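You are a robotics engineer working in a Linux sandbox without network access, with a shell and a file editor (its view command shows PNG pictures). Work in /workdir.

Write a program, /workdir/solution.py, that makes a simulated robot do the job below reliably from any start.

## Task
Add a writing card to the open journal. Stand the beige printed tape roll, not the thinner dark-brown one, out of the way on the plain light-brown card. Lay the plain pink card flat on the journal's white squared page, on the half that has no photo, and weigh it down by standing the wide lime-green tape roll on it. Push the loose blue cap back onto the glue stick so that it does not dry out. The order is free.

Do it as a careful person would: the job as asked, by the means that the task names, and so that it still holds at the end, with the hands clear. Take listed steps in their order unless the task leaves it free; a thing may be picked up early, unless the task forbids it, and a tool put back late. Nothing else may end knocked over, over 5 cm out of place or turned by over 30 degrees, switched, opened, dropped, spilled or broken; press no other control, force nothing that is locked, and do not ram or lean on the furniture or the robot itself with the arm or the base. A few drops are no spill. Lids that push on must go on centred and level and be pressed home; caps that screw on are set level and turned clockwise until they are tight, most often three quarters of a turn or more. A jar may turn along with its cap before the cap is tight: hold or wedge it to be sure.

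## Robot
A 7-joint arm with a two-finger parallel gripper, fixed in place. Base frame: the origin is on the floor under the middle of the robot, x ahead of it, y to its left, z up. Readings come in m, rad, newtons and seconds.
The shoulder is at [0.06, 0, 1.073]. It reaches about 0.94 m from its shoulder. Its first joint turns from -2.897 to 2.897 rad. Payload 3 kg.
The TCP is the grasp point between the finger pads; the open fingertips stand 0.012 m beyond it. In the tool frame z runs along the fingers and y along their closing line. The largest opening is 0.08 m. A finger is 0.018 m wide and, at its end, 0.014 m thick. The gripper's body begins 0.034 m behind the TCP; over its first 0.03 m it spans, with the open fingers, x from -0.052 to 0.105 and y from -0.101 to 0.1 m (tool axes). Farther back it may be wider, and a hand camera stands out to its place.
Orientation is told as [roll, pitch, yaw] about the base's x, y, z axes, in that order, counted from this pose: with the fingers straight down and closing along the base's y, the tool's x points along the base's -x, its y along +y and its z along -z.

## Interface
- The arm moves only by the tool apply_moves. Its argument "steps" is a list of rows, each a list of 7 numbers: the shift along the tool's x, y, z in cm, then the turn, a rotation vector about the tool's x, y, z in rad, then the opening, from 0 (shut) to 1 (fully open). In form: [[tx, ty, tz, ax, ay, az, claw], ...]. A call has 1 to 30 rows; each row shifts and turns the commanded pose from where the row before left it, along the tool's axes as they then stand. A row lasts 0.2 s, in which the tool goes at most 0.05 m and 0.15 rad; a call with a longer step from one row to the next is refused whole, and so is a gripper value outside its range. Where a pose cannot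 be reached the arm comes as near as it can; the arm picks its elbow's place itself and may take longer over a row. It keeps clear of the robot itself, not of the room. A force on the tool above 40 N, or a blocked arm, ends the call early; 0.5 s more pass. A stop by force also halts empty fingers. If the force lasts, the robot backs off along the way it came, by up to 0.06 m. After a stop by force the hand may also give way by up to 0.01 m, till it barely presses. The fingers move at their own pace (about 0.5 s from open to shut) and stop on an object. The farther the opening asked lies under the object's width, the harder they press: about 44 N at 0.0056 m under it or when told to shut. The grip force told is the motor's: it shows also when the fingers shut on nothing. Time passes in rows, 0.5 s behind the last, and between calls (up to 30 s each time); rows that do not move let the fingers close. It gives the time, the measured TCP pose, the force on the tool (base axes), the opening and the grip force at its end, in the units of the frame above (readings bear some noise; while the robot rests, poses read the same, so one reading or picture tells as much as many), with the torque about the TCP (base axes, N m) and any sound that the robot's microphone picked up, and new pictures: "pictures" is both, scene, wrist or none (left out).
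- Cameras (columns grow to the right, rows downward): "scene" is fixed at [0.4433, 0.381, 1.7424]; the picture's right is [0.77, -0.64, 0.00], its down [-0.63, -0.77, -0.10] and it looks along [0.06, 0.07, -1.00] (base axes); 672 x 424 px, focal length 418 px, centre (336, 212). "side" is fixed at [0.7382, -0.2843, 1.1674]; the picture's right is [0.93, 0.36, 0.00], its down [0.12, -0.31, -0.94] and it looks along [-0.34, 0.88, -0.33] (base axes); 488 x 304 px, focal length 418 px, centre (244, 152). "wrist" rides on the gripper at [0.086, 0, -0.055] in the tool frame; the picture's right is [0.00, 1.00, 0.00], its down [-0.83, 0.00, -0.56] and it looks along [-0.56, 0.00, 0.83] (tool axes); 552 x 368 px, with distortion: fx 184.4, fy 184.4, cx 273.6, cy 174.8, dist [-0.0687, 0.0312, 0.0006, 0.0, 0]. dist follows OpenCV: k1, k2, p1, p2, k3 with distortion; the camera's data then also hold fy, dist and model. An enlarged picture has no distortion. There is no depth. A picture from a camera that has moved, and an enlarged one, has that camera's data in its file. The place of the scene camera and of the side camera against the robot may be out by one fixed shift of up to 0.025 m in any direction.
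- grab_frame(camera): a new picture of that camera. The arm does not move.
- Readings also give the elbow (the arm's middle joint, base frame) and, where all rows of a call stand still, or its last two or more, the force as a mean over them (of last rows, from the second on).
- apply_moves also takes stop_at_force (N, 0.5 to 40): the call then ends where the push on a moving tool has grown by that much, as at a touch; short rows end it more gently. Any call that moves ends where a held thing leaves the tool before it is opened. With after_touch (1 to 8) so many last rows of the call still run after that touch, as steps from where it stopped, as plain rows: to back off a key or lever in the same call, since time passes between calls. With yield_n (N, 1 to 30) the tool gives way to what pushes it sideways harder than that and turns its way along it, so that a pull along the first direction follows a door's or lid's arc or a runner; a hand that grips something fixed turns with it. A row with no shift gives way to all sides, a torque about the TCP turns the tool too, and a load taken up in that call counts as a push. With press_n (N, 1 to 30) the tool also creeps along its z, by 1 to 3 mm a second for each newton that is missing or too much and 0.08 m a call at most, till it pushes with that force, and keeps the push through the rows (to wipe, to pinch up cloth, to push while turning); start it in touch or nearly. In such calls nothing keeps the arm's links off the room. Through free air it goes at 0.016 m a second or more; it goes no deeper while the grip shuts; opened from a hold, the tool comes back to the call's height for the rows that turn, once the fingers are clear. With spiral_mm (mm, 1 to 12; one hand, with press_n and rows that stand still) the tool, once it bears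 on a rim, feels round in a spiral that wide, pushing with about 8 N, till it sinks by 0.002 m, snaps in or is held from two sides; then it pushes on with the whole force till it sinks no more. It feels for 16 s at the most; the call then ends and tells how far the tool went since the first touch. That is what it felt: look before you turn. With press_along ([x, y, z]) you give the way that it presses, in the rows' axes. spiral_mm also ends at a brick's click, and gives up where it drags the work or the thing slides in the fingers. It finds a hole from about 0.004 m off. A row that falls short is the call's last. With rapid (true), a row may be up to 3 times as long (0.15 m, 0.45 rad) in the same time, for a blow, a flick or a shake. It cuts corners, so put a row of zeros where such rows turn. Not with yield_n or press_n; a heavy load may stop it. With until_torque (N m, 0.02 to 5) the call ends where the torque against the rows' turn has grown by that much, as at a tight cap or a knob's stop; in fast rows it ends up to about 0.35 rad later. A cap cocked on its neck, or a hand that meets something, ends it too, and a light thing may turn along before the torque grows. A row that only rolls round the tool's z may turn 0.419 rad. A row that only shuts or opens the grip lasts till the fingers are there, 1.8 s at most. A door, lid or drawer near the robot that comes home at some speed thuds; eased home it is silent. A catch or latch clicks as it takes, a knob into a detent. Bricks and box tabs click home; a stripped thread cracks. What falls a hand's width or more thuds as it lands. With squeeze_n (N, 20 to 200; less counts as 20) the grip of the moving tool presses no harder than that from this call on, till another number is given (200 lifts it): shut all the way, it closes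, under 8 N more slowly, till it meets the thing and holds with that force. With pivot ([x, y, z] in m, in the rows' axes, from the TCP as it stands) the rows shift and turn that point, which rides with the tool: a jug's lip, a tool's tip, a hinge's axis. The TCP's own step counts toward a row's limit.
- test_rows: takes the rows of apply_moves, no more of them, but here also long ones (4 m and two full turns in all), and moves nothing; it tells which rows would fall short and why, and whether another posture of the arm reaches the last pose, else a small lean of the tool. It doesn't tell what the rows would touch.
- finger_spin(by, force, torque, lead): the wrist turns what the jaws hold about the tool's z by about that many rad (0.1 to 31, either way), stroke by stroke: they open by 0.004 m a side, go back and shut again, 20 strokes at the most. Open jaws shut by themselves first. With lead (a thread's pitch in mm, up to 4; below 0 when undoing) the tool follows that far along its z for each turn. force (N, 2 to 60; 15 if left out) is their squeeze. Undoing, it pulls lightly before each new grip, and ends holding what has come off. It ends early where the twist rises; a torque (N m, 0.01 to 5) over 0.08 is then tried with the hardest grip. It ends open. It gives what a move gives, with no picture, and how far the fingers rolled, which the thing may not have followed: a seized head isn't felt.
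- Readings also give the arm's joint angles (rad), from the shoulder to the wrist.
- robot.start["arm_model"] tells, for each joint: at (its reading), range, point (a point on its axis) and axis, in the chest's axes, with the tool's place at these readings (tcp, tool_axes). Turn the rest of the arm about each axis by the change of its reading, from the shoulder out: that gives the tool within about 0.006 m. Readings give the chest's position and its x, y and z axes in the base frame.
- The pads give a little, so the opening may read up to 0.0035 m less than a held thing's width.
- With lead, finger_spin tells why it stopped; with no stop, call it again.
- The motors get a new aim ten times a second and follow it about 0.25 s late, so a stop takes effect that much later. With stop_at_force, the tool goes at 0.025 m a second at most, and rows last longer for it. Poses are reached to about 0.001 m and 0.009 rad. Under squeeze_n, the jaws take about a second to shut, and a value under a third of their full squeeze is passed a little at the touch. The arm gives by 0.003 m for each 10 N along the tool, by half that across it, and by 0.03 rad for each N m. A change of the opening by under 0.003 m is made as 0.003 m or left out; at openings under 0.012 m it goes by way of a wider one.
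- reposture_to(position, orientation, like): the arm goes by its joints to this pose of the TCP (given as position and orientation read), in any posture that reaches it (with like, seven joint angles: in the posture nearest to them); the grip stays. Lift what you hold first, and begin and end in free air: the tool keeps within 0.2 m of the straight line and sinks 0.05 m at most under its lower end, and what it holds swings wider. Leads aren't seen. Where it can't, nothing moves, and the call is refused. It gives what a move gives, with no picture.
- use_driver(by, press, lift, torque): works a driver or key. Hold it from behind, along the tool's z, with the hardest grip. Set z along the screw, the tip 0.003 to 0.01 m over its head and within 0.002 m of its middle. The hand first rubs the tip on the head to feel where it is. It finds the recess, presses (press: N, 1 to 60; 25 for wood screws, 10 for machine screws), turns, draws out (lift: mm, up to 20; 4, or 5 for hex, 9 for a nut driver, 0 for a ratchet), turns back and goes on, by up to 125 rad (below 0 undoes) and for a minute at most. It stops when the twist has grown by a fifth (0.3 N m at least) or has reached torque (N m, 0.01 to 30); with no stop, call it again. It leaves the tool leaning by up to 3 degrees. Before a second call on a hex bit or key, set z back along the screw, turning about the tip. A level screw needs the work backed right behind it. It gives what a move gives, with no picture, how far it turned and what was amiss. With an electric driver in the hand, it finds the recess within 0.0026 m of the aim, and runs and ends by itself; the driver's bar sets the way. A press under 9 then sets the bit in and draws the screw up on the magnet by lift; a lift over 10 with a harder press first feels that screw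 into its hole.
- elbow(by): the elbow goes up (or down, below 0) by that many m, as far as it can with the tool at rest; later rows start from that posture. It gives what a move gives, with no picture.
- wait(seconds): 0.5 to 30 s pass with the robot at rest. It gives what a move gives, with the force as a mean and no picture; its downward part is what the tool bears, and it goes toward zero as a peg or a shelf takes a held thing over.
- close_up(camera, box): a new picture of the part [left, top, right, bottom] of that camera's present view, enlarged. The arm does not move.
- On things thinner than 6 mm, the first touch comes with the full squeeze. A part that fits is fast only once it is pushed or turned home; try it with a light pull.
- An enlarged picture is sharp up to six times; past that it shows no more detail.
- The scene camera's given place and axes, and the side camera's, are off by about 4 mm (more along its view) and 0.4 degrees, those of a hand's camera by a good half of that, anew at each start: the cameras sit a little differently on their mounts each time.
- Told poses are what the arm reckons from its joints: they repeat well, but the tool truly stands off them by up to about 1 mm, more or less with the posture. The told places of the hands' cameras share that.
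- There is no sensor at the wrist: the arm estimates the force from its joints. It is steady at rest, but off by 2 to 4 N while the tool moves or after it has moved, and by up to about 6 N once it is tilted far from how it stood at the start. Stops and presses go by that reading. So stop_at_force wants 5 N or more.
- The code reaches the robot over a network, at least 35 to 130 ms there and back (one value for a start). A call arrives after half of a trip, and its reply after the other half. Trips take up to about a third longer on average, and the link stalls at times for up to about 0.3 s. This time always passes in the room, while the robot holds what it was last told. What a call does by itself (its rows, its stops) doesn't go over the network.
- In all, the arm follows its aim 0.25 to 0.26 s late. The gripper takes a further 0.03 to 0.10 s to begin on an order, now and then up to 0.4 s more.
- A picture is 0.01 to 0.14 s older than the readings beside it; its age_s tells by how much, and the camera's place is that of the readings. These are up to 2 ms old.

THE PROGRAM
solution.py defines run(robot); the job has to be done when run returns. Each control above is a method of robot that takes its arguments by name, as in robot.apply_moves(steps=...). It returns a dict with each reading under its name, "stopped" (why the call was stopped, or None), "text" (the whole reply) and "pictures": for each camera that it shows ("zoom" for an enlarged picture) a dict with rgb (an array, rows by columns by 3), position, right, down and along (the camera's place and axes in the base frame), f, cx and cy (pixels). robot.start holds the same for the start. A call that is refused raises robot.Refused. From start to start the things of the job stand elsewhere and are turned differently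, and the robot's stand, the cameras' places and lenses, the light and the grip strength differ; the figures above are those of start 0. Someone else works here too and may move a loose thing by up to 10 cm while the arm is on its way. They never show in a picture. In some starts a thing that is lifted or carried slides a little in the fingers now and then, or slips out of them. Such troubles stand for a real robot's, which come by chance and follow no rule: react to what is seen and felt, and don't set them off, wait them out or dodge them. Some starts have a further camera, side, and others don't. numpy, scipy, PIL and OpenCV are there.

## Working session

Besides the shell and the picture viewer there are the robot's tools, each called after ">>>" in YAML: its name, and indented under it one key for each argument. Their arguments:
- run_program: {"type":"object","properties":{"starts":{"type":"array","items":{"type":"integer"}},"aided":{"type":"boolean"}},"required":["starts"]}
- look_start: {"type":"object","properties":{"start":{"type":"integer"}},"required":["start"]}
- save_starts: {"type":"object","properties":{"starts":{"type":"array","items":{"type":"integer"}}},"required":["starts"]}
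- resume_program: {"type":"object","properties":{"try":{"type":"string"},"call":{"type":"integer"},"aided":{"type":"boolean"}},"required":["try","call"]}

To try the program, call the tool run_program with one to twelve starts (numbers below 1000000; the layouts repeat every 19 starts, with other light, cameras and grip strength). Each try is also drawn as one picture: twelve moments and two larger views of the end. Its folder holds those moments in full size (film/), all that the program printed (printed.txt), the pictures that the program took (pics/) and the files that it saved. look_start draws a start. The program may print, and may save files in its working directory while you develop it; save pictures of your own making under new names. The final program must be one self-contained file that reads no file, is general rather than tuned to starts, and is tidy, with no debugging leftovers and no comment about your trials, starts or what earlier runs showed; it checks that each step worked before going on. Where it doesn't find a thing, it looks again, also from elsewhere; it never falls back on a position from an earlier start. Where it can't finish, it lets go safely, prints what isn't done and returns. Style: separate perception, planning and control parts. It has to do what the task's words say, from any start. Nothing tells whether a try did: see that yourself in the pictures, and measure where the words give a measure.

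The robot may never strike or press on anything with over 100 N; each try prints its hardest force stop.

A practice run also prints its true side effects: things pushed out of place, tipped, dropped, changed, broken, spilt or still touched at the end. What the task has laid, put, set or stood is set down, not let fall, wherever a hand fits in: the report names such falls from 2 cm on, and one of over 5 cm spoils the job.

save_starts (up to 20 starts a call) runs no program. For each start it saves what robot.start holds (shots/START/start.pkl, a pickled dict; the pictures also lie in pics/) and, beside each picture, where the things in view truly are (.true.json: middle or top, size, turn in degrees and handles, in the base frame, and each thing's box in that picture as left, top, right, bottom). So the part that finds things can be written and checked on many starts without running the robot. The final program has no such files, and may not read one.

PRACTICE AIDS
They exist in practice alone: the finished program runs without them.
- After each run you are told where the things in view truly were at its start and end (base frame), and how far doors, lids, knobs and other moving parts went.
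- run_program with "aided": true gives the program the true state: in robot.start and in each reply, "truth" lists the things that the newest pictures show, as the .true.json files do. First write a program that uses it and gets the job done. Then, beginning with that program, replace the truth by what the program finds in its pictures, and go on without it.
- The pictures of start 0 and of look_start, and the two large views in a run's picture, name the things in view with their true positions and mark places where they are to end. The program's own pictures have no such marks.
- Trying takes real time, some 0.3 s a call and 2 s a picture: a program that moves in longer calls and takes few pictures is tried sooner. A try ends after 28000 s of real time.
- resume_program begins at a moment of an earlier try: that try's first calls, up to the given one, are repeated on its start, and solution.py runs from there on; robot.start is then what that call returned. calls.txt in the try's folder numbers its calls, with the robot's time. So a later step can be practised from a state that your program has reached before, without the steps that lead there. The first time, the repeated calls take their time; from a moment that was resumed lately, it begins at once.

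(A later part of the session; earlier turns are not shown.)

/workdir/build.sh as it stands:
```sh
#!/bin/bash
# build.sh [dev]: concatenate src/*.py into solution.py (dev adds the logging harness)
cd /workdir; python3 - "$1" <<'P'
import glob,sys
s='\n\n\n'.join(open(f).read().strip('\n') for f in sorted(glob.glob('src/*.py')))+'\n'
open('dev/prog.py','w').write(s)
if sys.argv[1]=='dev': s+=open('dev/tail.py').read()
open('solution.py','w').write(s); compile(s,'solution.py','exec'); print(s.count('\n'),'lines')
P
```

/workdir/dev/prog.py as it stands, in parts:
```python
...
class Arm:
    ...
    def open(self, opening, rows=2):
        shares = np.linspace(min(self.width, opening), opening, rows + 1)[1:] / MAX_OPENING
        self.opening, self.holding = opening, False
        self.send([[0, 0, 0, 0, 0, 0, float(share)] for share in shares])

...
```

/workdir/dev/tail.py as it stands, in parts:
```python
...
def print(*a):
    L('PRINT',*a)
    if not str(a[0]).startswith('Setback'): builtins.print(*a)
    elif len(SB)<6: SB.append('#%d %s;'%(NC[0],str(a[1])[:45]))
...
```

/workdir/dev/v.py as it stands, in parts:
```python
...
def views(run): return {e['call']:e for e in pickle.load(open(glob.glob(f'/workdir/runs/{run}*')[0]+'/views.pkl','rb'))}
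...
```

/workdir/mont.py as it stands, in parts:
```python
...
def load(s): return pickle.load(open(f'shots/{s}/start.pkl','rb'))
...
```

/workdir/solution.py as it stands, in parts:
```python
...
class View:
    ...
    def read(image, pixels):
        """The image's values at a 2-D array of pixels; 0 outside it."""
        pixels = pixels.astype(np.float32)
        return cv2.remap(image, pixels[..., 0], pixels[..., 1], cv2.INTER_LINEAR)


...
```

```bash
cd /workdir && ./build.sh && md5sum solution.py dev/clean_v2.py && sed -n '/^ROUND 7/,$p' runs/050_start300/log.txt | cut -c1-190 | head -90; echo; grep -n "40 N\|force on the tool exceeded\|above 40" runs/050_start*/log.txt | cut -c1-260
```

```text
1798 lines
b6b7e420685711092b86b5e730a69f94  solution.py
b6b7e420685711092b86b5e730a69f94  dev/clean_v2.py
ROUND 7
locate capped stick
  #204 apply 1  t 287.6 [0.4694, 0.3801, 0.9002] F [0.7, -0.4, -0.8] w 0.0554 q0.4,-0.2 
  #205 SEE capped stick [0.5031 0.4114 0.7502] -137.8 score 1.00  err [0.1 0.4]
plan_move capped stick
  -> [array([ 0.6 ,  0.75,  0.84,  0.  ,  0.  , -0.  ]), array([ 0.6 ,  0.75,  0.84,  0.  ,  0.  , -0.  ])]
take capped stick
  #206 apply 2  t 288.7 [0.5024, 0.4113, 0.9433] F [1.1, -0.1, -1.4] w 0.0554 q0.4,-0.2 
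  #207 SEE capped stick [0.5031 0.4114 0.7502] -137.8 score 1.00  err [0.1 0.4]
  #208 apply 28 {'stop_at_force': 6} t 294.9 [0.5023, 0.4113, 0.8347] F [0.4, 0.0, 0.1] w 0.0554 q0.3,-0.3 
  #209 SEE capped stick [0.5024 0.411  0.7502] -137.8 score 1.00  err [-0.6  0. ]
  #210 apply 1 {'stop_at_force': 6} t 295.8 [0.5024, 0.4113, 0.8349] F [0.6, 0.1, 0.2] w 0.0554 q0.3,-0.3 
  #211 apply 3 {'squeeze_n': 40} t 297.1 [0.5023, 0.4114, 0.8349] F [1.0, 0.1, -0.4] w 0.0254 q0.3,-0.3 
   TRUE glue stic [0.502, 0.412, 0.795] -174.0 0
   TRUE glue cap [0.502, 0.412, 0.834] 169.0 0
  #212 apply 2  t 298.1 [0.5021, 0.4115, 0.8392] F [1.6, 0.7, -3.6] w 0.0254 q0.3,-0.3 
   TRUE glue stic [0.503, 0.411, 0.791] -174.0 0
   TRUE glue cap [0.503, 0.412, 0.829] 169.0 0
  #213 apply 5 {'stop_at_force': 6} t 299.9 [0.5029, 0.4115, 0.8348] F [0.7, 3.0, -1.8] w 0.0254 q0.3,-0.3 stopped in row 5: the force on the tool changed by as much as was asked; the comman
  #214 apply 3 {'stop_at_force': 5} t 301.2 [0.5027, 0.4113, 0.8349] F [0.7, 3.4, -1.3] w 0.0254 q0.3,-0.3 stopped in row 3: the force on the tool changed by as much as was asked; the comman
  #215 apply 8 {'press_n': 15} t 303.4 [0.5035, 0.4116, 0.8347] F [-0.8, 0.9, 13.9] w 0.0254 q0.3,-0.3 
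  #216 apply 8 {'press_n': 30} t 305.5 [0.5043, 0.4124, 0.8347] F [-4.6, -2.3, 30.3] w 0.0254 q0.3,-0.3 
  #217 apply 3  t 306.7 [0.5044, 0.4126, 0.8347] F [-4.3, -2.1, 30.0] w 0.0254 q0.3,-0.3 
  #218 apply 6 {'press_n': 3} t 308.4 [0.5032, 0.4117, 0.8348] F [1.6, 3.6, 2.0] w 0.0254 q0.3,-0.3 
  #219 apply 2  t 309.4 [0.5025, 0.4104, 0.8368] F [1.1, 2.3, -2.5] w 0.0254 q0.3,-0.3 
   TRUE glue stic [0.504, 0.413, 0.796] -174.0 0
   TRUE glue cap [0.504, 0.413, 0.835] 169.0 0
  #220 apply 2  t 310.3 [0.5036, 0.4127, 0.8403] F [0.2, 0.8, -2.9] w 0.0254 q0.3,-0.3 
set_down capped stick
  #221 apply 1  t 311.1 [0.5037, 0.4115, 0.8401] F [0.2, 1.3, -2.9] w 0.0254 q0.3,-0.3 
   TRUE glue stic [0.503, 0.411, 0.791] -174.0 0
   TRUE glue cap [0.503, 0.411, 0.829] 169.0 0
  #222 apply 15 {'stop_at_force': 5} t 314.6 [0.503, 0.4111, 0.8346] F [2.1, -0.5, -1.7] w 0.0253 q0.3,-0.3 
   TRUE glue stic [0.494, 0.422, 0.791] -174.0 1
   TRUE glue cap [0.493, 0.422, 0.829] 169.0 1
  #223 apply 2  t 315.8 [0.5029, 0.4111, 0.8346] F [2.2, -0.5, -1.7] w 0.0554 q0.3,-0.3 
   TRUE glue stic [0.494, 0.421, 0.83] -174.0 1
   TRUE glue cap [0.493, 0.422, 0.869] 169.0 1
  #224 apply 3  t 316.9 [0.503, 0.411, 0.8739] F [1.7, 1.5, -1.9] w 0.0554 q0.4,-0.2 
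locate capped stick
   TRUE glue stic [0.46, 0.391, 0.856] -174.0 1
   TRUE glue cap [0.46, 0.392, 0.895] 169.0 1
  #225 apply 2  t 317.9 [0.4697, 0.3805, 0.9001] F [1.2, 2.6, -2.4] w 0.0554 q0.4,-0.2 
  #226 SEE capped stick None r 0.035 0.04
  #227 SEE capped stick None r 0.13 0.05
   TRUE glue stic [0.192, 0.763, 0.858] -138.0 1
   TRUE glue cap [0.192, 0.763, 0.897] -155.0 1
  #230 apply 16  t 322.0 [0.2064, 0.7598, 0.9019] F [0.9, 1.6, -0.9] w 0.0554 q0.5,-0.4 
  #231 SEE capped stick None r 0.035 0.25
  #232 SEE capped stick None r 0.13 0.17
   TRUE glue stic [0.186, 0.807, 0.857] -138.0 9
   TRUE glue cap [0.184, 0.801, 0.895] -154.0 9
  #233 apply 2  t 323.2 [0.1981, 0.798, 0.9001] F [2.4, 1.6, -1.3] w 0.0554 q0.5,-0.5 
  #234 SEE capped stick None r 0.035 0.22
  #235 SEE capped stick [0.1975 0.8187 0.7502] -96.8 score 0.58  err [12.5 11.7]
   TRUE glue stic [0.174, 0.76, 0.856] -138.0 9
   TRUE glue cap [0.173, 0.754, 0.894] -154.0 9
  #236 apply 2  t 324.5 [0.1869, 0.7504, 0.8992] F [0.2, 1.9, -2.7] w 0.0554 q0.5,-0.5 
  #237 SEE capped stick None r 0.035 0.21
  #238 SEE capped stick [0.1928 0.7648 0.7502] -103.5 score 0.47  err [18.8  4.8]
   TRUE glue stic [0.171, 0.722, 0.857] -137.0 1
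   TRUE glue cap [0.171, 0.722, 0.896] -154.0 1
  #239 apply 2  t 325.7 [0.1853, 0.7195, 0.901] F [1.3, 1.9, 1.0] w 0.0554 q0.5,-0.4 
  #240 SEE capped stick None r 0.035 0.18
  #241 SEE capped stick None r 0.13 0.25
   TRUE glue stic [0.324, 0.632, 0.907] -151.0 6
   TRUE glue cap [0.322, 0.629, 0.946] -168.0 6
  #242 apply 6  t 327.7 [0.3353, 0.622, 0.9511] F [0.4, 1.0, -1.3] w 0.0554 q0.5,-0.3 
   TRUE glue stic [0.214, 0.692, 0.855] -141.0 2
   TRUE glue cap [0.213, 0.692, 0.893] -158.0 2
  #244 apply 4  t 329.1 [0.2278, 0.6882, 0.8989] F [1.3, 0.8, -1.4] w 0.0554 q0.5,-0.4 
  #245 SEE capped stick None r 0.035 0.08
  #246 SEE capped stick None r 0.13 0.13
   TRUE glue stic [0.182, 0.739, 0.856] -138.0 1
   TRUE glue cap [0.182, 0.739, 0.895] -155.0 1
  #247 apply 2  t 330.3 [0.1962, 0.7359, 0.9003] F [0.5, 0.2, -3.0] w 0.0554 q0.5,-0.4 
  #248 SEE capped stick None r 0.035 0.15
  #249 SEE capped stick [0.1516 0.7473 0.7502] -74.3 score 0.31  err [-30.4   8.3]
   TRUE glue stic [0.132, 0.703, 0.856] -134.0 1
   TRUE glue cap [0.132, 0.703, 0.895] -151.0 1
  #250 apply 2  t 331.5 [0.1465, 0.7009, 0.9005] F [1.0, -1.5, -0.2] w 0.0554 q0.5,-0.4 
  #251 SEE capped stick None r 0.035 0.29
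  #252 SEE capped stick [0.1804 0.7262 0.7502] -111.9 score 0.30  err [48.4 22.2]
   TRUE glue stic [0.157, 0.684, 0.856] -137.0 1
   TRUE glue cap [0.157, 0.685, 0.895] -153.0 1
  #253 apply 1  t 333.3 [0.1713, 0.6823, 0.8999] F [1.9, 2.2, -2.3] w 0.0554 q0.5,-0.4 
  #254 SEE capped stick None r 0.035 0.17
  #255 SEE capped stick None r 0.13 0.16
   TRUE glue stic [0.148, 0.816, 0.859] -136.0 17
   TRUE glue cap [0.146, 0.804, 0.896] -153.0 17
```

View /workdir/runs/050_start300/film.png

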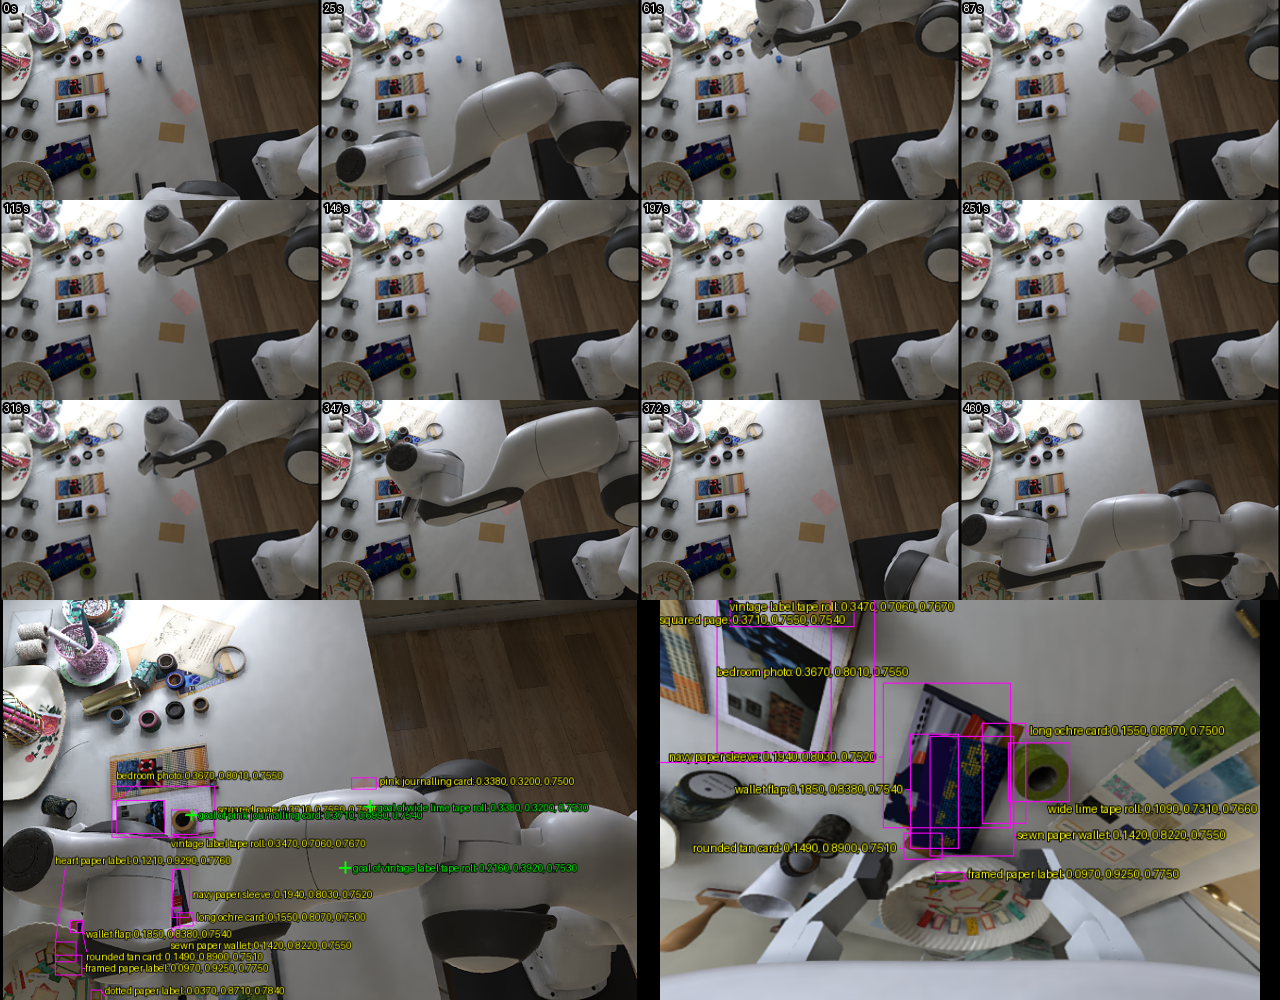

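```bash
cd /workdir
sed -n '/^ROUND 7/,$p' runs/050_start300/log.txt | cut -c1-170 | sed -n '91,400p' | grep -n "TRUE glue stic\|PRINT\|recover\|w 0.0[0-46-8]" | awk 'NR%3==1' | tail -32; grep -n "stopped\b" runs/050_start*/log.txt | grep -v "as much as was asked" | cut -c1-250 | head; python3 - <<'P'
import pickle,numpy as np
from PIL import Image
V=pickle.load(open('/workdir/runs/050_start300/views.pkl','rb'))
sel=[v for v in V if v['call'] in (209,226,227,232)]
ims=[Image.fromarray(np.asarray(v['pic']['rgb'])) for v in sel]
ims=[i.resize((int(i.width*420/i.height),420)) for i in ims]
W=sum(i.width for i in ims); o=Image.new('RGB',(W,420)); x=0
for i in ims: o.paste(i,(x,0)); x+=i.width
o.save('/workdir/view/cling.png'); print([v['call'] for v in sel],o.size)
P
```

```text
4:   TRUE glue stic [0.171, 0.752, 0.857] -137.0 1
20:   TRUE glue stic [0.048, 0.811, 0.857] -128.0 9
33:   TRUE glue stic [0.55, 0.478, 0.906] -175.0 6
42:   TRUE glue stic [0.057, 0.684, 0.907] -128.0 6
54:   TRUE glue stic [0.157, 0.811, 0.857] -136.0 8
67:   TRUE glue stic [-0.239, 0.659, 0.856] -104.0 0
80:   TRUE glue stic [0.171, 0.766, 0.857] -137.0 1
92:   TRUE glue stic [-0.277, 0.364, 0.855] -86.0 0
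103:   TRUE glue stic [0.245, 0.419, 0.791] -156.0 0
108:  #328 apply 2  t 394.9 [0.4307, 0.254, 0.9516] F [0.8, 2.1, -1.7] w 0.0653 q1.7,-1.2 
113:  #331 apply 19  t 404.2 [0.2048, 0.759, 0.8998] F [2.4, -0.9, -0.2] w 0.0653 q0.3,-0.3 
124:  #337 apply 2  t 412.9 [0.2017, 0.7789, 0.8367] F [0.8, 1.0, -0.4] w 0.0653 q0.3,-0.3 
135:PRINT Setback: the capped stick has moved
140:  #344 apply 13  t 423.1 [0.199, 0.7253, 0.9009] F [0.4, 1.4, -2.0] w 0.0654 q0.3,-0.3 
149:  #348 apply 2  t 427.7 [0.201, 0.767, 0.9439] F [0.4, 0.9, -3.3] w 0.0654 q0.1,-0.0 
160:recover
163:  #355 repos 0  t 443.4 [0.1554, 0.5415, 1.0305] F [1.6, 2.5, -2.3] w 0.0654 q0.1,-0.0 
179:recover
runs/050_start1011/log.txt:473:  #298 apply 3  t 401.9 [0.7331, 0.2847, 0.8359] F [-0.1, 1.5, 2.8] w 0.0253 q0.0,-0.0 stopped in row 3: the force on the tool passed its limit at 41 N (the readings are from after the st
runs/050_start300/log.txt:77:  #52 apply 8 {'press_n': 30} t 87.1 [0.5095, 0.4084, 0.8349] F [0.8, 0.8, -0.4] w 0.0254 q0.4,-0.3 stopped in row 7: the force on the tool passed its limit at 44 N (the readings are from after the st
[209, 226, 227, 232] (2499, 420)
```

View /workdir/view/cling.png

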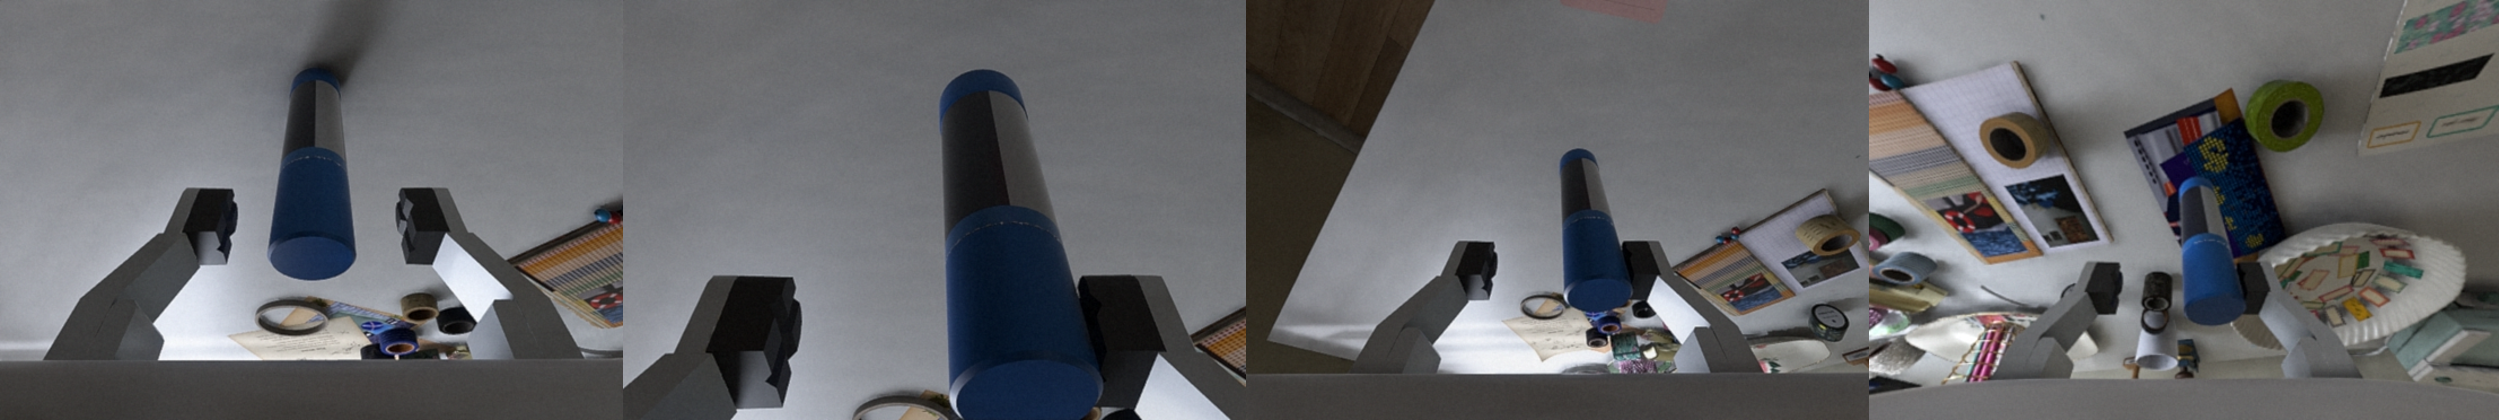

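```bash
cd /workdir && cat src/40_observer.py
```

```text
# ---------------------------------------------------------------- looking about

Look = namedtuple("Look", "size height sure")   # a thing's radius and middle height; the score that confirms it
LOOKS = {"pink card": Look(0.064, 0, 0.2), "brown card": Look(0.064, 0, 0.2), "page": Look(0.13, 0, 0.25),
         "beige roll": Look(0.03, 0.012, 0.25), "lime roll": Look(0.035, 0.016, 0.25), "cap": Look(0.02, 0.014, 0.4),
         "glue stick": Look(0.04, 0.04, 0.3), "capped stick": Look(0.045, 0.046, 0.3)}
HEADROOM = 0.11                         # over the desk, the hand travels above all that stands within reach
REACH = 0.93
LOOKOUTS = [(offset, 0.68) for offset in (0.0, -0.4, -0.8, -1.2, 0.4, 0.8, 1.2)] \
    + [(offset, 0.45) for offset in (1.1, 0.55, 0.0, -0.55, -1.1)]      # bearing from the journal's, and radius


class Observer:
    """Points the cameras at things, and remembers where each was last seen."""

    def __init__(self, arm):
        self.arm, self.model = arm, arm.model
        self.pictures = arm.robot.start["pictures"]
        self.lens, self.lens_pose = View(self.pictures["wrist"]), arm.pose
        self.camera_error = np.zeros(3)         # of the wrist camera's told place, in the tool's axes
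        self.desk = DESK_HEIGHT
        self.edge = find_desk_edge(View(self.pictures["scene"]), self.desk)
        self.places = {}

    def on_desk(self, points):
        return ((points - self.edge.point) @ self.edge.inward > -0.04) \
            & (np.linalg.norm((points - self.model.shoulder)[..., :2], axis=-1) < REACH)

    def ground(self, point):
        """The point below this one on the desk, or on the journal."""
        page = self.places.get("page")
        local = page and ((point - page.position) @ turn(page.yaw * UP))[:2]
        on_journal = page and np.all((local > JOURNAL[0]) & (local < JOURNAL[1]))
        return at_height(point, self.desk + (PAGE_HEIGHT if on_journal else 0))

    def hover(self, pose):
        self.arm.travel(pose, self.desk + HEADROOM)

    def wrist_view(self, target=None, radius=0.0, held=None):
        """A picture from the hand, enlarged round a target if one is given."""
        pose, box, size = self.arm.pose, None, np.array([self.lens.width, self.lens.height])
        if target is not None:
            local = (ball(target, radius) - pose.position) @ pose.axes
            pixels = np.clip(self.lens.project(self.lens_pose.position + local @ self.lens_pose.axes.T), 0, size)
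            extent = size * max(np.max(np.ptp(pixels, axis=0) / size), 1 / 6)
            if extent[0] < 0.9 * size[0]:
                corner = np.clip((pixels.min(0) + pixels.max(0) - extent) / 2, 0, size - extent)
                box = [int(value) for value in (*corner, *(corner + extent))]
        return View(self.arm.picture("wrist", box), pose.axes @ self.camera_error,
                    hand_blockers(pose, self.arm.width, held))

    def recognise(self, view, name, near, radius, expected=None):
        """The thing's exact place in a close view, or None. Where it is expected, its outline alone will do."""
        fits = []
        if expected:
            sighting, share = refine(view, name, expected)
            if share > 0.7:
                return sighting
            fits.append((share if share > 0.5 else 0, sighting))
        ground = at_height(near, self.desk) if name == "page" else self.ground(near)
        for rough in find_shape(view, SHAPES[name], ground, radius, self.on_desk):
            away = heading(bearing(rough.position - view.origin))
            for shift in (0.0, -0.005, 0.005):
                if rough.score > LOOKS[name].sure and all(share < 0.7 for share, _ in fits):
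                    fits.append(refine(view, name, rough._replace(position=rough.position + shift * away))[::-1])
        share, sighting = max(fits, key=lambda fit: fit[0], default=(0, None))
        return sighting if share > 0.3 else None

    def glance(self, name, near=None, radius=0.02, held=None):
        """Look for a thing near a place, by default its last one, without moving; None if it is not there."""
        expected = self.places[name] if near is None else None
        near = expected.position if expected else near
        view = self.wrist_view(near + LOOKS[name].height * UP, LOOKS[name].size + radius + 0.015, held)
        sighting = self.recognise(view, name, near, radius, expected)
        if sighting:
            self.places[name] = sighting
        return sighting

    def behind_stick(self, point, twist):
        """Whether the glue stick hides a point from the hand above it, twisted like this."""
        stick = self.places.get("glue stick")
        if stick is None:
            return False
        beyond, aside, _ = (point - stick.position) @ turn((self.model.azimuth(point) + twist) * UP)
        return bool(0 < beyond < 0.07 and abs(aside) < 0.03)

    def inspect(self, name, guess):
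        """Go and look for a thing from above a place, and follow it if it lies off to one side."""
        for _ in range(3):
            twist = 0.0 if name.endswith("stick") else min((0.0, 1.5, -1.5), key=lambda t: self.behind_stick(guess, t))
            back = LOOKS[name].height * heading(self.model.azimuth(guess) + twist)      # so that its flank shows
            pose = self.model.viewpoint(at_height(guess - back, self.desk), 0.15, twist)
            if pose is None:
                return None
            self.hover(pose)
            sighting = self.glance(name, guess, 0.035) or self.glance(name, guess, 0.13)
            if sighting is None or gap(sighting.position, guess) < 0.03:
                return sighting
            guess = sighting.position
        return None

    def wide_views(self, name):
        """Pictures of the whole desk: from the fixed cameras, then from the hand at one lookout after another."""
        fixed = [camera for camera in ("scene", "side") if camera in self.pictures]
        if name.endswith("stick"):
            fixed.reverse()
        if name not in self.places:
            yield from (View(self.pictures[camera]) for camera in fixed)
        yield from (View(self.arm.picture(camera)) for camera in fixed)
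        page = self.places.get("page")
        middle = self.model.azimuth(page.position) if page else bearing(self.edge.inward)
        for offset, radius in LOOKOUTS:
            target = at_height(self.model.shoulder + (radius + 0.1) * heading(middle + offset), self.desk)
            if (target - self.edge.point) @ self.edge.inward > -0.1:
                self.hover(self.model.from_polar([radius, middle + offset, self.desk + 0.2, 0, 0, -0.1]))
                yield self.wrist_view(target, 0.2)
                if radius == LOOKOUTS[0][1]:
                    yield View(self.arm.picture("scene"))

    def guesses(self, name):
        if name in self.places:
            yield self.places[name].position
        for view in self.wide_views(name):
            for sighting in find_shape(view, SHAPES[name], at_height(self.model.shoulder, self.desk), REACH,
                                       self.on_desk, 2):
                if sighting.score > 0.6 * LOOKS[name].sure:
                    yield sighting.position
        if name == "cap" and "glue stick" in self.places:
            stick = self.places["glue stick"].position
            yield stick + 0.03 * heading(self.model.azimuth(stick))

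    def locate(self, name):
        """Look at a thing from close by; if it is not where it was, search the desk for it."""
        tried = []
        for guess in self.guesses(name):
            if all(gap(guess, other) > 0.025 for other in tried):
                tried.append(guess)
                sighting = self.inspect(name, guess)
                if sighting:
                    return sighting
        self.places.pop(name, None)
        raise NotFound(f"the {name} is nowhere to be seen")

    def cap_mouth(self):
        """The direction in which the open end of the cap points."""
        cap, obstacles = self.places["cap"], obstacle_points(self.places, ("cap",))
        for pose in peek_poses(self.model, cap, obstacles) if cap.lying else [self.arm.pose]:
            self.hover(pose)
            view = self.wrist_view(cap.position + LOOKS["cap"].height * UP, 0.04)
            seen = self.recognise(view, "cap", cap.position, 0.02, cap)
            if seen and seen.lying == cap.lying:
                return cap_frame(seen).axes[:, 2] * (1 if shows_bore(view, seen) else -1)
        raise NoRoom("there is no clear view of the cap's end")

    def measure_edge(self, near):
        """Take a close look at the desk's edge beside a place."""
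        inside = (near - self.edge.point) @ self.edge.inward
        for depth in (0.13, 0.17):
            pose = self.model.viewpoint(at_height(near + (depth - inside) * self.edge.inward, self.desk), 0.2)
            if pose is None:
                continue
            self.hover(pose)
            edge = self.edge._replace(point=at_height(self.edge.point, self.desk))
            edge, share = fit_desk_edge(self.wrist_view(), edge, near, 0.2)
            if share > 0.35:
                self.edge = edge
                return
        raise Setback("the desk's edge is not to be made out")

    def clutter_map(self):
        """A function that rates points from 0, bare desk as the hand now sees it, to 1."""
        view = self.wrist_view()
        covered = view.clear * (1 - np.maximum(view.colour("desk"), cv2.dilate(view.colour("pink"), np.ones((5, 5)))))
        return lambda points: view.read(covered, view.project(points)) \
            * ((points - self.edge.point) @ self.edge.inward > 0.01)

    def calibrate_camera(self, name):
        """Find how far the wrist camera sits off its told place, from a card seen with the hand twisted three ways."""
        card = self.locate(name)
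        equations, measured = [], []
        for twist in (-1.5, 0.05, 1.6):
            self.hover(Pose(card.position + 0.14 * UP, leaning(self.model.azimuth(card.position) + twist)))
            view = self.wrist_view(card.position, 0.1)
            seen = self.recognise(view, name, card.position, 0.02)
            if seen is None:
                raise Setback(f"the {name} has moved")
            measured.append(fit_card(view, seen, view.red, free_height=True)[0].position)
            equations.append(np.hstack([np.eye(2), -self.arm.pose.axes[:2, :2]]))
        equations, targets = np.vstack(equations), np.array(measured)[:, :2].ravel()
        solution = np.linalg.lstsq(equations, targets, rcond=None)[0]
        if np.abs(equations @ solution - targets).max() > 0.001 or np.abs(solution[2:]).max() > 0.012:
            raise Setback(f"the {name} has moved")
        self.camera_error[:2] += solution[2:]
        self.desk = np.mean(measured, 0)[2]
        self.places[name] = card._replace(position=at_height(solution, self.desk))

    def correct_height(self, felt):
        """The desk was felt at this height; what the wrist camera made of it was off by the difference."""
        rise = felt - self.desk
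        self.camera_error[2] -= rise
        self.places = {name: seen._replace(position=seen.position + rise * UP) for name, seen in self.places.items()}
        self.edge = self.edge._replace(point=at_height(self.edge.point, felt))
        self.desk = felt
```

```bash
cd /workdir && sed -n '/^ROUND 7/,$p' runs/050_start300/log.txt | cut -c1-150 | sed -n '184,200p'; sed -n 218,225p runs/050_start300/calls.txt
cat > dev/z1_body.py <<'P'
import numpy as np
MODE=open('/workdir/dev/mode.txt').read().strip() if False else '@MODE@'
def run(robot):
    def show(tag,r):
        t={x['name']:x for x in r.get('truth') or []}
        s=t.get('glue stick'); p=np.array(r['position'])
        print(tag,'z %.4f w %.4f F'%(p[2],r['grip_width']),r['contact_force'],s and ((np.array(s['centre'])-p)*1000).round(0).tolist(),s and s.get('tilt'),(r['stopped'] or '')[:30])
    def mv(tag,rows,**k): show(tag,robot.apply_moves(steps=rows,pictures='wrist',**k))
    o=0.055/0.08
    Z=lambda c,n=1:[[0,0,0,0,0,0,c]]*n
    mv('start',Z(o))
    for m in MODE:
        if m=='A': mv('shut',Z(0,3),squeeze_n=20); mv('open',Z(o,2))
        if m=='B': mv('wide',Z(1,2)); o=1
        if m=='C': mv('down',[[0,0,0.1,0,0,0,o]]*4,stop_at_force=8); mv('up',[[0,0,-0.1,0,0,0,o]]*4)
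        if m=='D': mv('twist',[[0,0,0,0,0,0.1,o]]*3); mv('back',[[0,0,0,0,0,-0.1,o]]*3)
        if m=='S': mv('shut',Z(0,3),squeeze_n=20); mv('slow',[[0,0,0,0,0,0,w/0.08] for w in np.linspace(0.028,0.055,10)])
        if m=='L': mv('lift',[[0,0,-0.3,0,0,0,o]]); mv('lower',[[0,0,0.15,0,0,0,o]]*2)
        if m=='Y': mv('aside',[[0,0.4,0,0,0,0,o]]*2)
P
sed 's/@MODE@/LCL/' dev/z1_body.py > solution.py
```

```text
  #319 apply 2  t 386.6 [-0.2654, 0.3737, 0.8997] F [2.7, 0.9, -0.1] w 0.0554 q1.5,-1.2 
  #320 SEE capped stick None r 0.035 0.17
  #321 SEE capped stick None r 0.13 0.26
   TRUE glue stic [-0.012, 0.448, 0.908] -120.0 6
   TRUE glue cap [-0.012, 0.444, 0.947] -137.0 6
  #322 apply 9  t 389.2 [0.0027, 0.4452, 0.9522] F [0.9, 1.3, -2.5] w 0.0554 q1.7,-1.2 
   TRUE glue stic [0.23, 0.421, 0.906] -151.0 5
   TRUE glue cap [0.229, 0.418, 0.945] -168.0 5
  #324 apply 8  t 391.4 [0.2417, 0.4113, 0.9502] F [0.0, 1.9, -2.1] w 0.0554 q1.7,-1.2 
   TRUE glue stic [0.245, 0.419, 0.791] -156.0 0
   TRUE glue cap [0.245, 0.419, 0.83] -173.0 0
  #326 apply 8  t 393.7 [0.4302, 0.2541, 0.9512] F [0.7, 1.6, -2.0] w 0.0554 q1.7,-1.2 
PRINT Setback: the capped stick is nowhere to be seen
recover
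  #328 apply 2  t 394.9 [0.4307, 0.254, 0.9516] F [0.8, 2.1, -1.7] w 0.0653 q1.7,-1.2 
  #329 apply 2  t 395.9 [0.4296, 0.2551, 1.0005] F [1.0, 1.0, -2.9] w 0.0653 q1.9,-1.1 
  #330 repos 0  t 399.7 [0.5141, 0.3109, 1.0305] F [0.7, 0.6, -1.1] w 0.0653 q0.1,-0.0 
218 308.4 s apply_moves
219 309.4 s apply_moves
220 310.3 s apply_moves
221 311.1 s apply_moves
222 314.6 s apply_moves
223 315.8 s apply_moves
224 316.9 s apply_moves
225 317.9 s apply_moves
```

>>> resume_program:
  try: "050_start300"
  call: 223
  aided: true

```text
start 300: the program ran to its end; ended at 323 s after 7 calls; force stops 1, the hardest at 44 N; side effects: glue stick/cap is still touched; picture: runs/051_start300/film.png
truly, at the start (base frame, m): vintage label tape roll middle [0.347, 0.706, 0.767], turned 72.0 degrees; kraft journalling card middle [0.216, 0.392, 0.75], turned 165.0 degrees; pink journalling card middle [0.338, 0.32, 0.75], turned 124.0 degrees; squared page lower half top [0.371, 0.699, 0.754], turned 2.0 degrees; wide lime tape roll middle [0.109, 0.731, 0.766], turned 157.0 degrees; glue stick middle [0.508, 0.406, 0.79], turned -173.0 degrees; black journal pen middle [0.006, 0.547, 0.755], turned 2.0 degrees; pen cap middle [0.06, 0.549, 0.756], turned 2.0 degrees; meadow sticker photo middle [-0.023, 0.616, 0.751], turned 0.0 degrees; beach sticker photo middle [-0.107, 0.616, 0.751], turned 0.0 degrees; sticker liner board middle [-0.065, 0.68, 0.751], turned 0.0 degrees; floral washi strip middle [-0.02, 0.692, 0.751], turned 1.0 degrees; vintage washi strip middle [-0.11, 0.692, 0.751], turned 2.0 degrees; star washi strip middle [-0.02, 0.728, 0.751], turned -1.0 degrees; navy washi strip middle [-0.11, 0.728, 0.751], turned 0.0 degrees;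 cream journalling card middle [-0.215, 0.69, 0.75], turned 4.0 degrees
truly, at the end (base frame, m): vintage label tape roll middle [0.347, 0.706, 0.767], turned 72.0 degrees; kraft journalling card middle [0.216, 0.392, 0.75], turned 165.0 degrees; pink journalling card middle [0.338, 0.32, 0.75], turned 124.0 degrees; squared page lower half top [0.371, 0.699, 0.754], turned 2.0 degrees; wide lime tape roll middle [0.109, 0.731, 0.766], turned 157.0 degrees; glue stick middle [0.493, 0.422, 0.795], turned -174.0 degrees; glue cap middle [0.493, 0.422, 0.833], turned 169.0 degrees; bead page marker middle [0.437, 0.643, 0.755], turned to 0.4 degrees (shut -100.0, open 100.0); bead page marker middle [0.421, 0.642, 0.755], turned to 0.4 degrees (shut -100.0, open 100.0); small kraft tape roll middle [0.623, 0.66, 0.756], turned -78.0 degrees; double-sided tape roll middle [0.738, 0.588, 0.754], turned -93.0 degrees; playground photo middle [0.708, 0.661, 0.751], its own corners [[0.68, 0.599, 0.751], [0.756, 0.613, 0.751], [0.735, 0.723, 0.751], [0.66, 0.709, 0.751]], 100% lying open; black tape roll middle [0.617, 0.719, 0.756], turned -125.0 degrees; botanical book page middle [0.728, 0.658, 0.75], its own corners [[0.69, 0.57, 0.75], [0.808, 0.605, 0.75], [0.766, 0.747, 0.75], [0.648, 0.712, 0.75]], 100% lying open; checked page middle [0.468, 0.758, 0.757], turned to -0.0 degrees (shut 0.0, open 180.0); tea-stained page middle [0.47, 0.758, 0.756], turned to -0.0 degrees (shut 0.0, open 180.0)
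truly, parts that move: bead page marker turns from -100 (shut) to 100 (open) degrees: 0.4 at the start, 0.4 to 0.4 on the way, 0.4 at the end; bead page marker turns from -100 (shut) to 100 (open) degrees: 0.4 at the start, 0.4 to 0.4 on the way, 0.4 at the end; squared page turns from 0 (shut) to 180 (open) degrees: 180 at the start, 180 to 180 on the way, 180 at the end; journal front cover turns from 0 (shut) to 180 (open) degrees: 180 at the start, 180 to 180 on the way, 180 at the end; checked page turns from 0 (shut) to 180 (open) degrees: -0 at the start, -0 to -0 on the way, -0 at the end; tea-stained page turns from 0 (shut) to 180 (open) degrees: -0 at the start, -0 to -0 on the way, -0 at the end; blue page turns from 0 (shut) to 180 (open) degrees: -0 at the start, -0 to -0 on the way, -0 at the end; wallet flap turns from 179 (shut) to 0 (open) degrees: -0 at the start, -0 to -0 on the way, -0 at the end
start z 0.8347 w 0.0554 F [2.1, -0.5, -1.8] [-9.0, 11.0, -44.0] 1 
lift z 0.8372 w 0.0554 F [1.1, 0.6, -2.9] [-10.0, 11.0, -44.0] 1 
lower z 0.8349 w 0.0554 F [0.3, 1.5, -1.4] [-9.0, 11.0, -44.0] 1 
down z 0.8347 w 0.0554 F [-0.1, 2.0, -0.8] [-10.0, 10.0, -44.0] 1 stopped in row 4: the force on
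up z 0.8377 w 0.0554 F [1.0, 1.7, -2.8] [-10.0, 11.0, -44.0] 1 
lift z 0.8409 w 0.0554 F [0.3, 2.2, -2.9] [-10.0, 11.0, -44.0] 1 
lower z 0.8386 w 0.0554 F [-0.4, 2.7, -1.9] [-10.0, 11.0, -44.0] 1
```

```bash
cd /workdir && sed 's/@MODE@/AAASSL/' dev/z1_body.py > solution.py
```

```text
(no output)
```

>>> resume_program:
  try: "050_start300"
  call: 223
  aided: true

```text
start 300: the program ran to its end; ended at 340 s after 13 calls; force stops 0; side effects: glue stick/cap is still touched; picture: runs/052_start300/film.png
truly, at the start (base frame, m): vintage label tape roll middle [0.347, 0.706, 0.767], turned 72.0 degrees; kraft journalling card middle [0.216, 0.392, 0.75], turned 165.0 degrees; pink journalling card middle [0.338, 0.32, 0.75], turned 124.0 degrees; squared page lower half top [0.371, 0.699, 0.754], turned 2.0 degrees; wide lime tape roll middle [0.109, 0.731, 0.766], turned 157.0 degrees; glue stick middle [0.508, 0.406, 0.79], turned -173.0 degrees; black journal pen middle [0.006, 0.547, 0.755], turned 2.0 degrees; pen cap middle [0.06, 0.549, 0.756], turned 2.0 degrees; meadow sticker photo middle [-0.023, 0.616, 0.751], turned 0.0 degrees; beach sticker photo middle [-0.107, 0.616, 0.751], turned 0.0 degrees; sticker liner board middle [-0.065, 0.68, 0.751], turned 0.0 degrees; floral washi strip middle [-0.02, 0.692, 0.751], turned 1.0 degrees; vintage washi strip middle [-0.11, 0.692, 0.751], turned 2.0 degrees; star washi strip middle [-0.02, 0.728, 0.751], turned -1.0 degrees; navy washi strip middle [-0.11, 0.728, 0.751], turned 0.0 degrees; cream journalling card middle [-0.215, 0.69, 0.75], turned 4.0 degrees
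truly, at the end (base frame, m): vintage label tape roll middle [0.347, 0.706, 0.767], turned 72.0 degrees; kraft journalling card middle [0.216, 0.392, 0.75], turned 165.0 degrees; pink journalling card middle [0.338, 0.32, 0.75], turned 124.0 degrees; squared page lower half top [0.371, 0.699, 0.754], turned 2.0 degrees; wide lime tape roll middle [0.109, 0.731, 0.766], turned 157.0 degrees; glue stick middle [0.493, 0.422, 0.791], turned -174.0 degrees; glue cap middle [0.493, 0.422, 0.829], turned 169.0 degrees; bead page marker middle [0.437, 0.643, 0.755], turned to 0.4 degrees (shut -100.0, open 100.0); bead page marker middle [0.421, 0.642, 0.755], turned to 0.4 degrees (shut -100.0, open 100.0); small kraft tape roll middle [0.623, 0.66, 0.756], turned -78.0 degrees; double-sided tape roll middle [0.738, 0.588, 0.754], turned -93.0 degrees; playground photo middle [0.708, 0.661, 0.751], its own corners [[0.68, 0.599, 0.751], [0.756, 0.613, 0.751], [0.735, 0.723, 0.751], [0.66, 0.709, 0.751]], 100% lying open; black tape roll middle [0.617, 0.719, 0.756], turned -125.0 degrees; botanical book page middle [0.728, 0.658, 0.75], its own corners [[0.69, 0.57, 0.75], [0.808, 0.605, 0.75], [0.766, 0.747, 0.75], [0.648, 0.712, 0.75]], 100% lying open; checked page middle [0.468, 0.758, 0.757], turned to -0.0 degrees (shut 0.0, open 180.0); tea-stained page middle [0.47, 0.758, 0.756], turned to -0.0 degrees (shut 0.0, open 180.0)
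truly, parts that move: bead page marker turns from -100 (shut) to 100 (open) degrees: 0.4 at the start, 0.4 to 0.4 on the way, 0.4 at the end; bead page marker turns from -100 (shut) to 100 (open) degrees: 0.4 at the start, 0.4 to 0.4 on the way, 0.4 at the end; checked page turns from 0 (shut) to 180 (open) degrees: -0 at the start, -0 to -0 on the way, -0 at the end; tea-stained page turns from 0 (shut) to 180 (open) degrees: -0 at the start, -0 to -0 on the way, -0 at the end
start z 0.8347 w 0.0554 F [2.1, -0.5, -1.8] [-9.0, 11.0, -44.0] 1 
shut z 0.8347 w 0.0254 F [2.2, -0.6, -1.8] [0.0, 0.0, -44.0] 1 
open z 0.8347 w 0.0554 F [2.1, -0.5, -1.9] [-9.0, 10.0, -44.0] 1 
shut z 0.8347 w 0.0254 F [2.2, -0.5, -1.9] [0.0, 0.0, -44.0] 1 
open z 0.8347 w 0.0554 F [2.0, -0.5, -1.9] [-9.0, 11.0, -44.0] 1 
shut z 0.8347 w 0.0254 F [2.1, -0.6, -1.7] [0.0, 0.0, -44.0] 1 
open z 0.8347 w 0.0554 F [2.1, -0.7, -1.8] [-9.0, 11.0, -44.0] 1 
shut z 0.8347 w 0.0254 F [2.1, -0.5, -2.0] [0.0, 0.0, -44.0] 1 
slow z 0.8347 w 0.0554 F [2.1, -0.5, -1.9] [-9.0, 10.0, -44.0] 1 
shut z 0.8347 w 0.0254 F [2.2, -0.6, -1.9] [1.0, 0.0, -44.0] 1 
slow z 0.8347 w 0.0554 F [2.2, -0.5, -1.8] [-10.0, 11.0, -44.0] 1 
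lift z 0.8368 w 0.0554 F [1.2, -0.4, -3.7] [-9.0, 11.0, -44.0] 1 
lower z 0.8347 w 0.0554 F [1.6, -0.7, -1.6] [-10.0, 11.0, -44.0] 1
```

```bash
cd /workdir && cat >> dev/z1_body.py <<'P'
        if m=='P':
            mv('press',Z(o,10),press_n=22); mv('ease',Z(o,6),press_n=2); mv('lift',[[0,0,-0.3,0,0,0,o]]*2); mv('lower',[[0,0,0.1,0,0,0,o]]*5,stop_at_force=5)
        if m=='T':
            mv('press',Z(o,6),press_n=10)
            for sgn in (1,-1): mv('twist',[[0,0,0,0,0,0.06*sgn,o]]*6,pivot=[0,0.0148,0])
            mv('ease',Z(o,6),press_n=2); mv('lift',[[0,0,-0.3,0,0,0,o]]*2); mv('lower',[[0,0,0.1,0,0,0,o]]*5,stop_at_force=5)
P
sed 's/@MODE@/T/' dev/z1_body.py > solution.py
```

```text
(no output)
```

>>> resume_program:
  try: "050_start300"
  call: 223
  aided: true

```text
start 300: the program ran to its end; ended at 326 s after 7 calls; force stops 0; side effects: glue stick/cap is still touched; picture: runs/053_start300/film.png
truly, at the start (base frame, m): vintage label tape roll middle [0.347, 0.706, 0.767], turned 72.0 degrees; kraft journalling card middle [0.216, 0.392, 0.75], turned 165.0 degrees; pink journalling card middle [0.338, 0.32, 0.75], turned 124.0 degrees; squared page lower half top [0.371, 0.699, 0.754], turned 2.0 degrees; wide lime tape roll middle [0.109, 0.731, 0.766], turned 157.0 degrees; glue stick middle [0.508, 0.406, 0.79], turned -173.0 degrees; black journal pen middle [0.006, 0.547, 0.755], turned 2.0 degrees; pen cap middle [0.06, 0.549, 0.756], turned 2.0 degrees; meadow sticker photo middle [-0.023, 0.616, 0.751], turned 0.0 degrees; beach sticker photo middle [-0.107, 0.616, 0.751], turned 0.0 degrees; sticker liner board middle [-0.065, 0.68, 0.751], turned 0.0 degrees; floral washi strip middle [-0.02,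 0.692, 0.751], turned 1.0 degrees; vintage washi strip middle [-0.11, 0.692, 0.751], turned 2.0 degrees; star washi strip middle [-0.02, 0.728, 0.751], turned -1.0 degrees; navy washi strip middle [-0.11, 0.728, 0.751], turned 0.0 degrees; cream journalling card middle [-0.215, 0.69, 0.75], turned 4.0 degrees
truly, at the end (base frame, m): vintage label tape roll middle [0.347, 0.706, 0.767], turned 72.0 degrees; kraft journalling card middle [0.216, 0.392, 0.75], turned 165.0 degrees; pink journalling card middle [0.338, 0.32, 0.75], turned 124.0 degrees; squared page lower half top [0.371, 0.699, 0.754], turned 2.0 degrees; wide lime tape roll middle [0.109, 0.731, 0.766], turned 157.0 degrees; glue stick middle [0.493, 0.422, 0.791], turned -172.0 degrees; glue cap middle [0.493, 0.422, 0.829], turned 169.0 degrees; bead page marker middle [0.437, 0.643, 0.755], turned to 0.4 degrees (shut -100.0, open 100.0); bead page marker middle [0.421, 0.642, 0.755], turned to 0.4 degrees (shut -100.0, open 100.0); small kraft tape roll middle [0.623, 0.66, 0.756], turned -78.0 degrees; double-sided tape roll middle [0.738, 0.588, 0.754], turned -93.0 degrees; playground photo middle [0.708, 0.661, 0.751], its own corners [[0.68, 0.599, 0.751], [0.756, 0.613, 0.751], [0.735, 0.723, 0.751], [0.66, 0.709, 0.751]], 100% lying open; black tape roll middle [0.617, 0.719, 0.756], turned -125.0 degrees; botanical book page middle [0.728, 0.658, 0.75], its own corners [[0.69, 0.57, 0.75], [0.808, 0.605, 0.75], [0.766, 0.747, 0.75], [0.648, 0.712, 0.75]], 100% lying open; checked page middle [0.468, 0.758, 0.757], turned to -0.0 degrees (shut 0.0, open 180.0); tea-stained page middle [0.47, 0.758, 0.756], turned to -0.0 degrees (shut 0.0, open 180.0)
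truly, parts that move: bead page marker turns from -100 (shut) to 100 (open) degrees: 0.4 at the start, 0.4 to 0.4 on the way, 0.4 at the end; bead page marker turns from -100 (shut) to 100 (open) degrees: 0.4 at the start, 0.4 to 0.4 on the way, 0.4 at the end; checked page turns from 0 (shut) to 180 (open) degrees: -0 at the start, -0 to -0 on the way, -0 at the end; tea-stained page turns from 0 (shut) to 180 (open) degrees: -0 at the start, -0 to -0 on the way, -0 at the end
start z 0.8347 w 0.0554 F [2.1, -0.5, -1.8] [-9.0, 11.0, -44.0] 1 
press z 0.8346 w 0.0554 F [-0.2, -2.1, 10.0] [-9.0, 10.0, -44.0] 2 
twist z 0.8346 w 0.0554 F [0.3, 1.9, 11.3] [-5.0, 13.0, -44.0] 2 
twist z 0.8344 w 0.0554 F [0.8, 1.9, 9.5] [-9.0, 10.0, -43.0] 1 
ease z 0.8347 w 0.0554 F [0.5, 1.9, 3.3] [-10.0, 11.0, -44.0] 1 
lift z 0.8386 w 0.0554 F [0.6, 1.6, -2.9] [-9.0, 11.0, -45.0] 1 
lower z 0.8348 w 0.0554 F [0.3, 1.4, 0.5] [-10.0, 11.0, -44.0] 1 stopped in row 5: the force on
```

```bash
cd /workdir && sed 's/@MODE@/P/' dev/z1_body.py > solution.py
```

```text
(no output)
```

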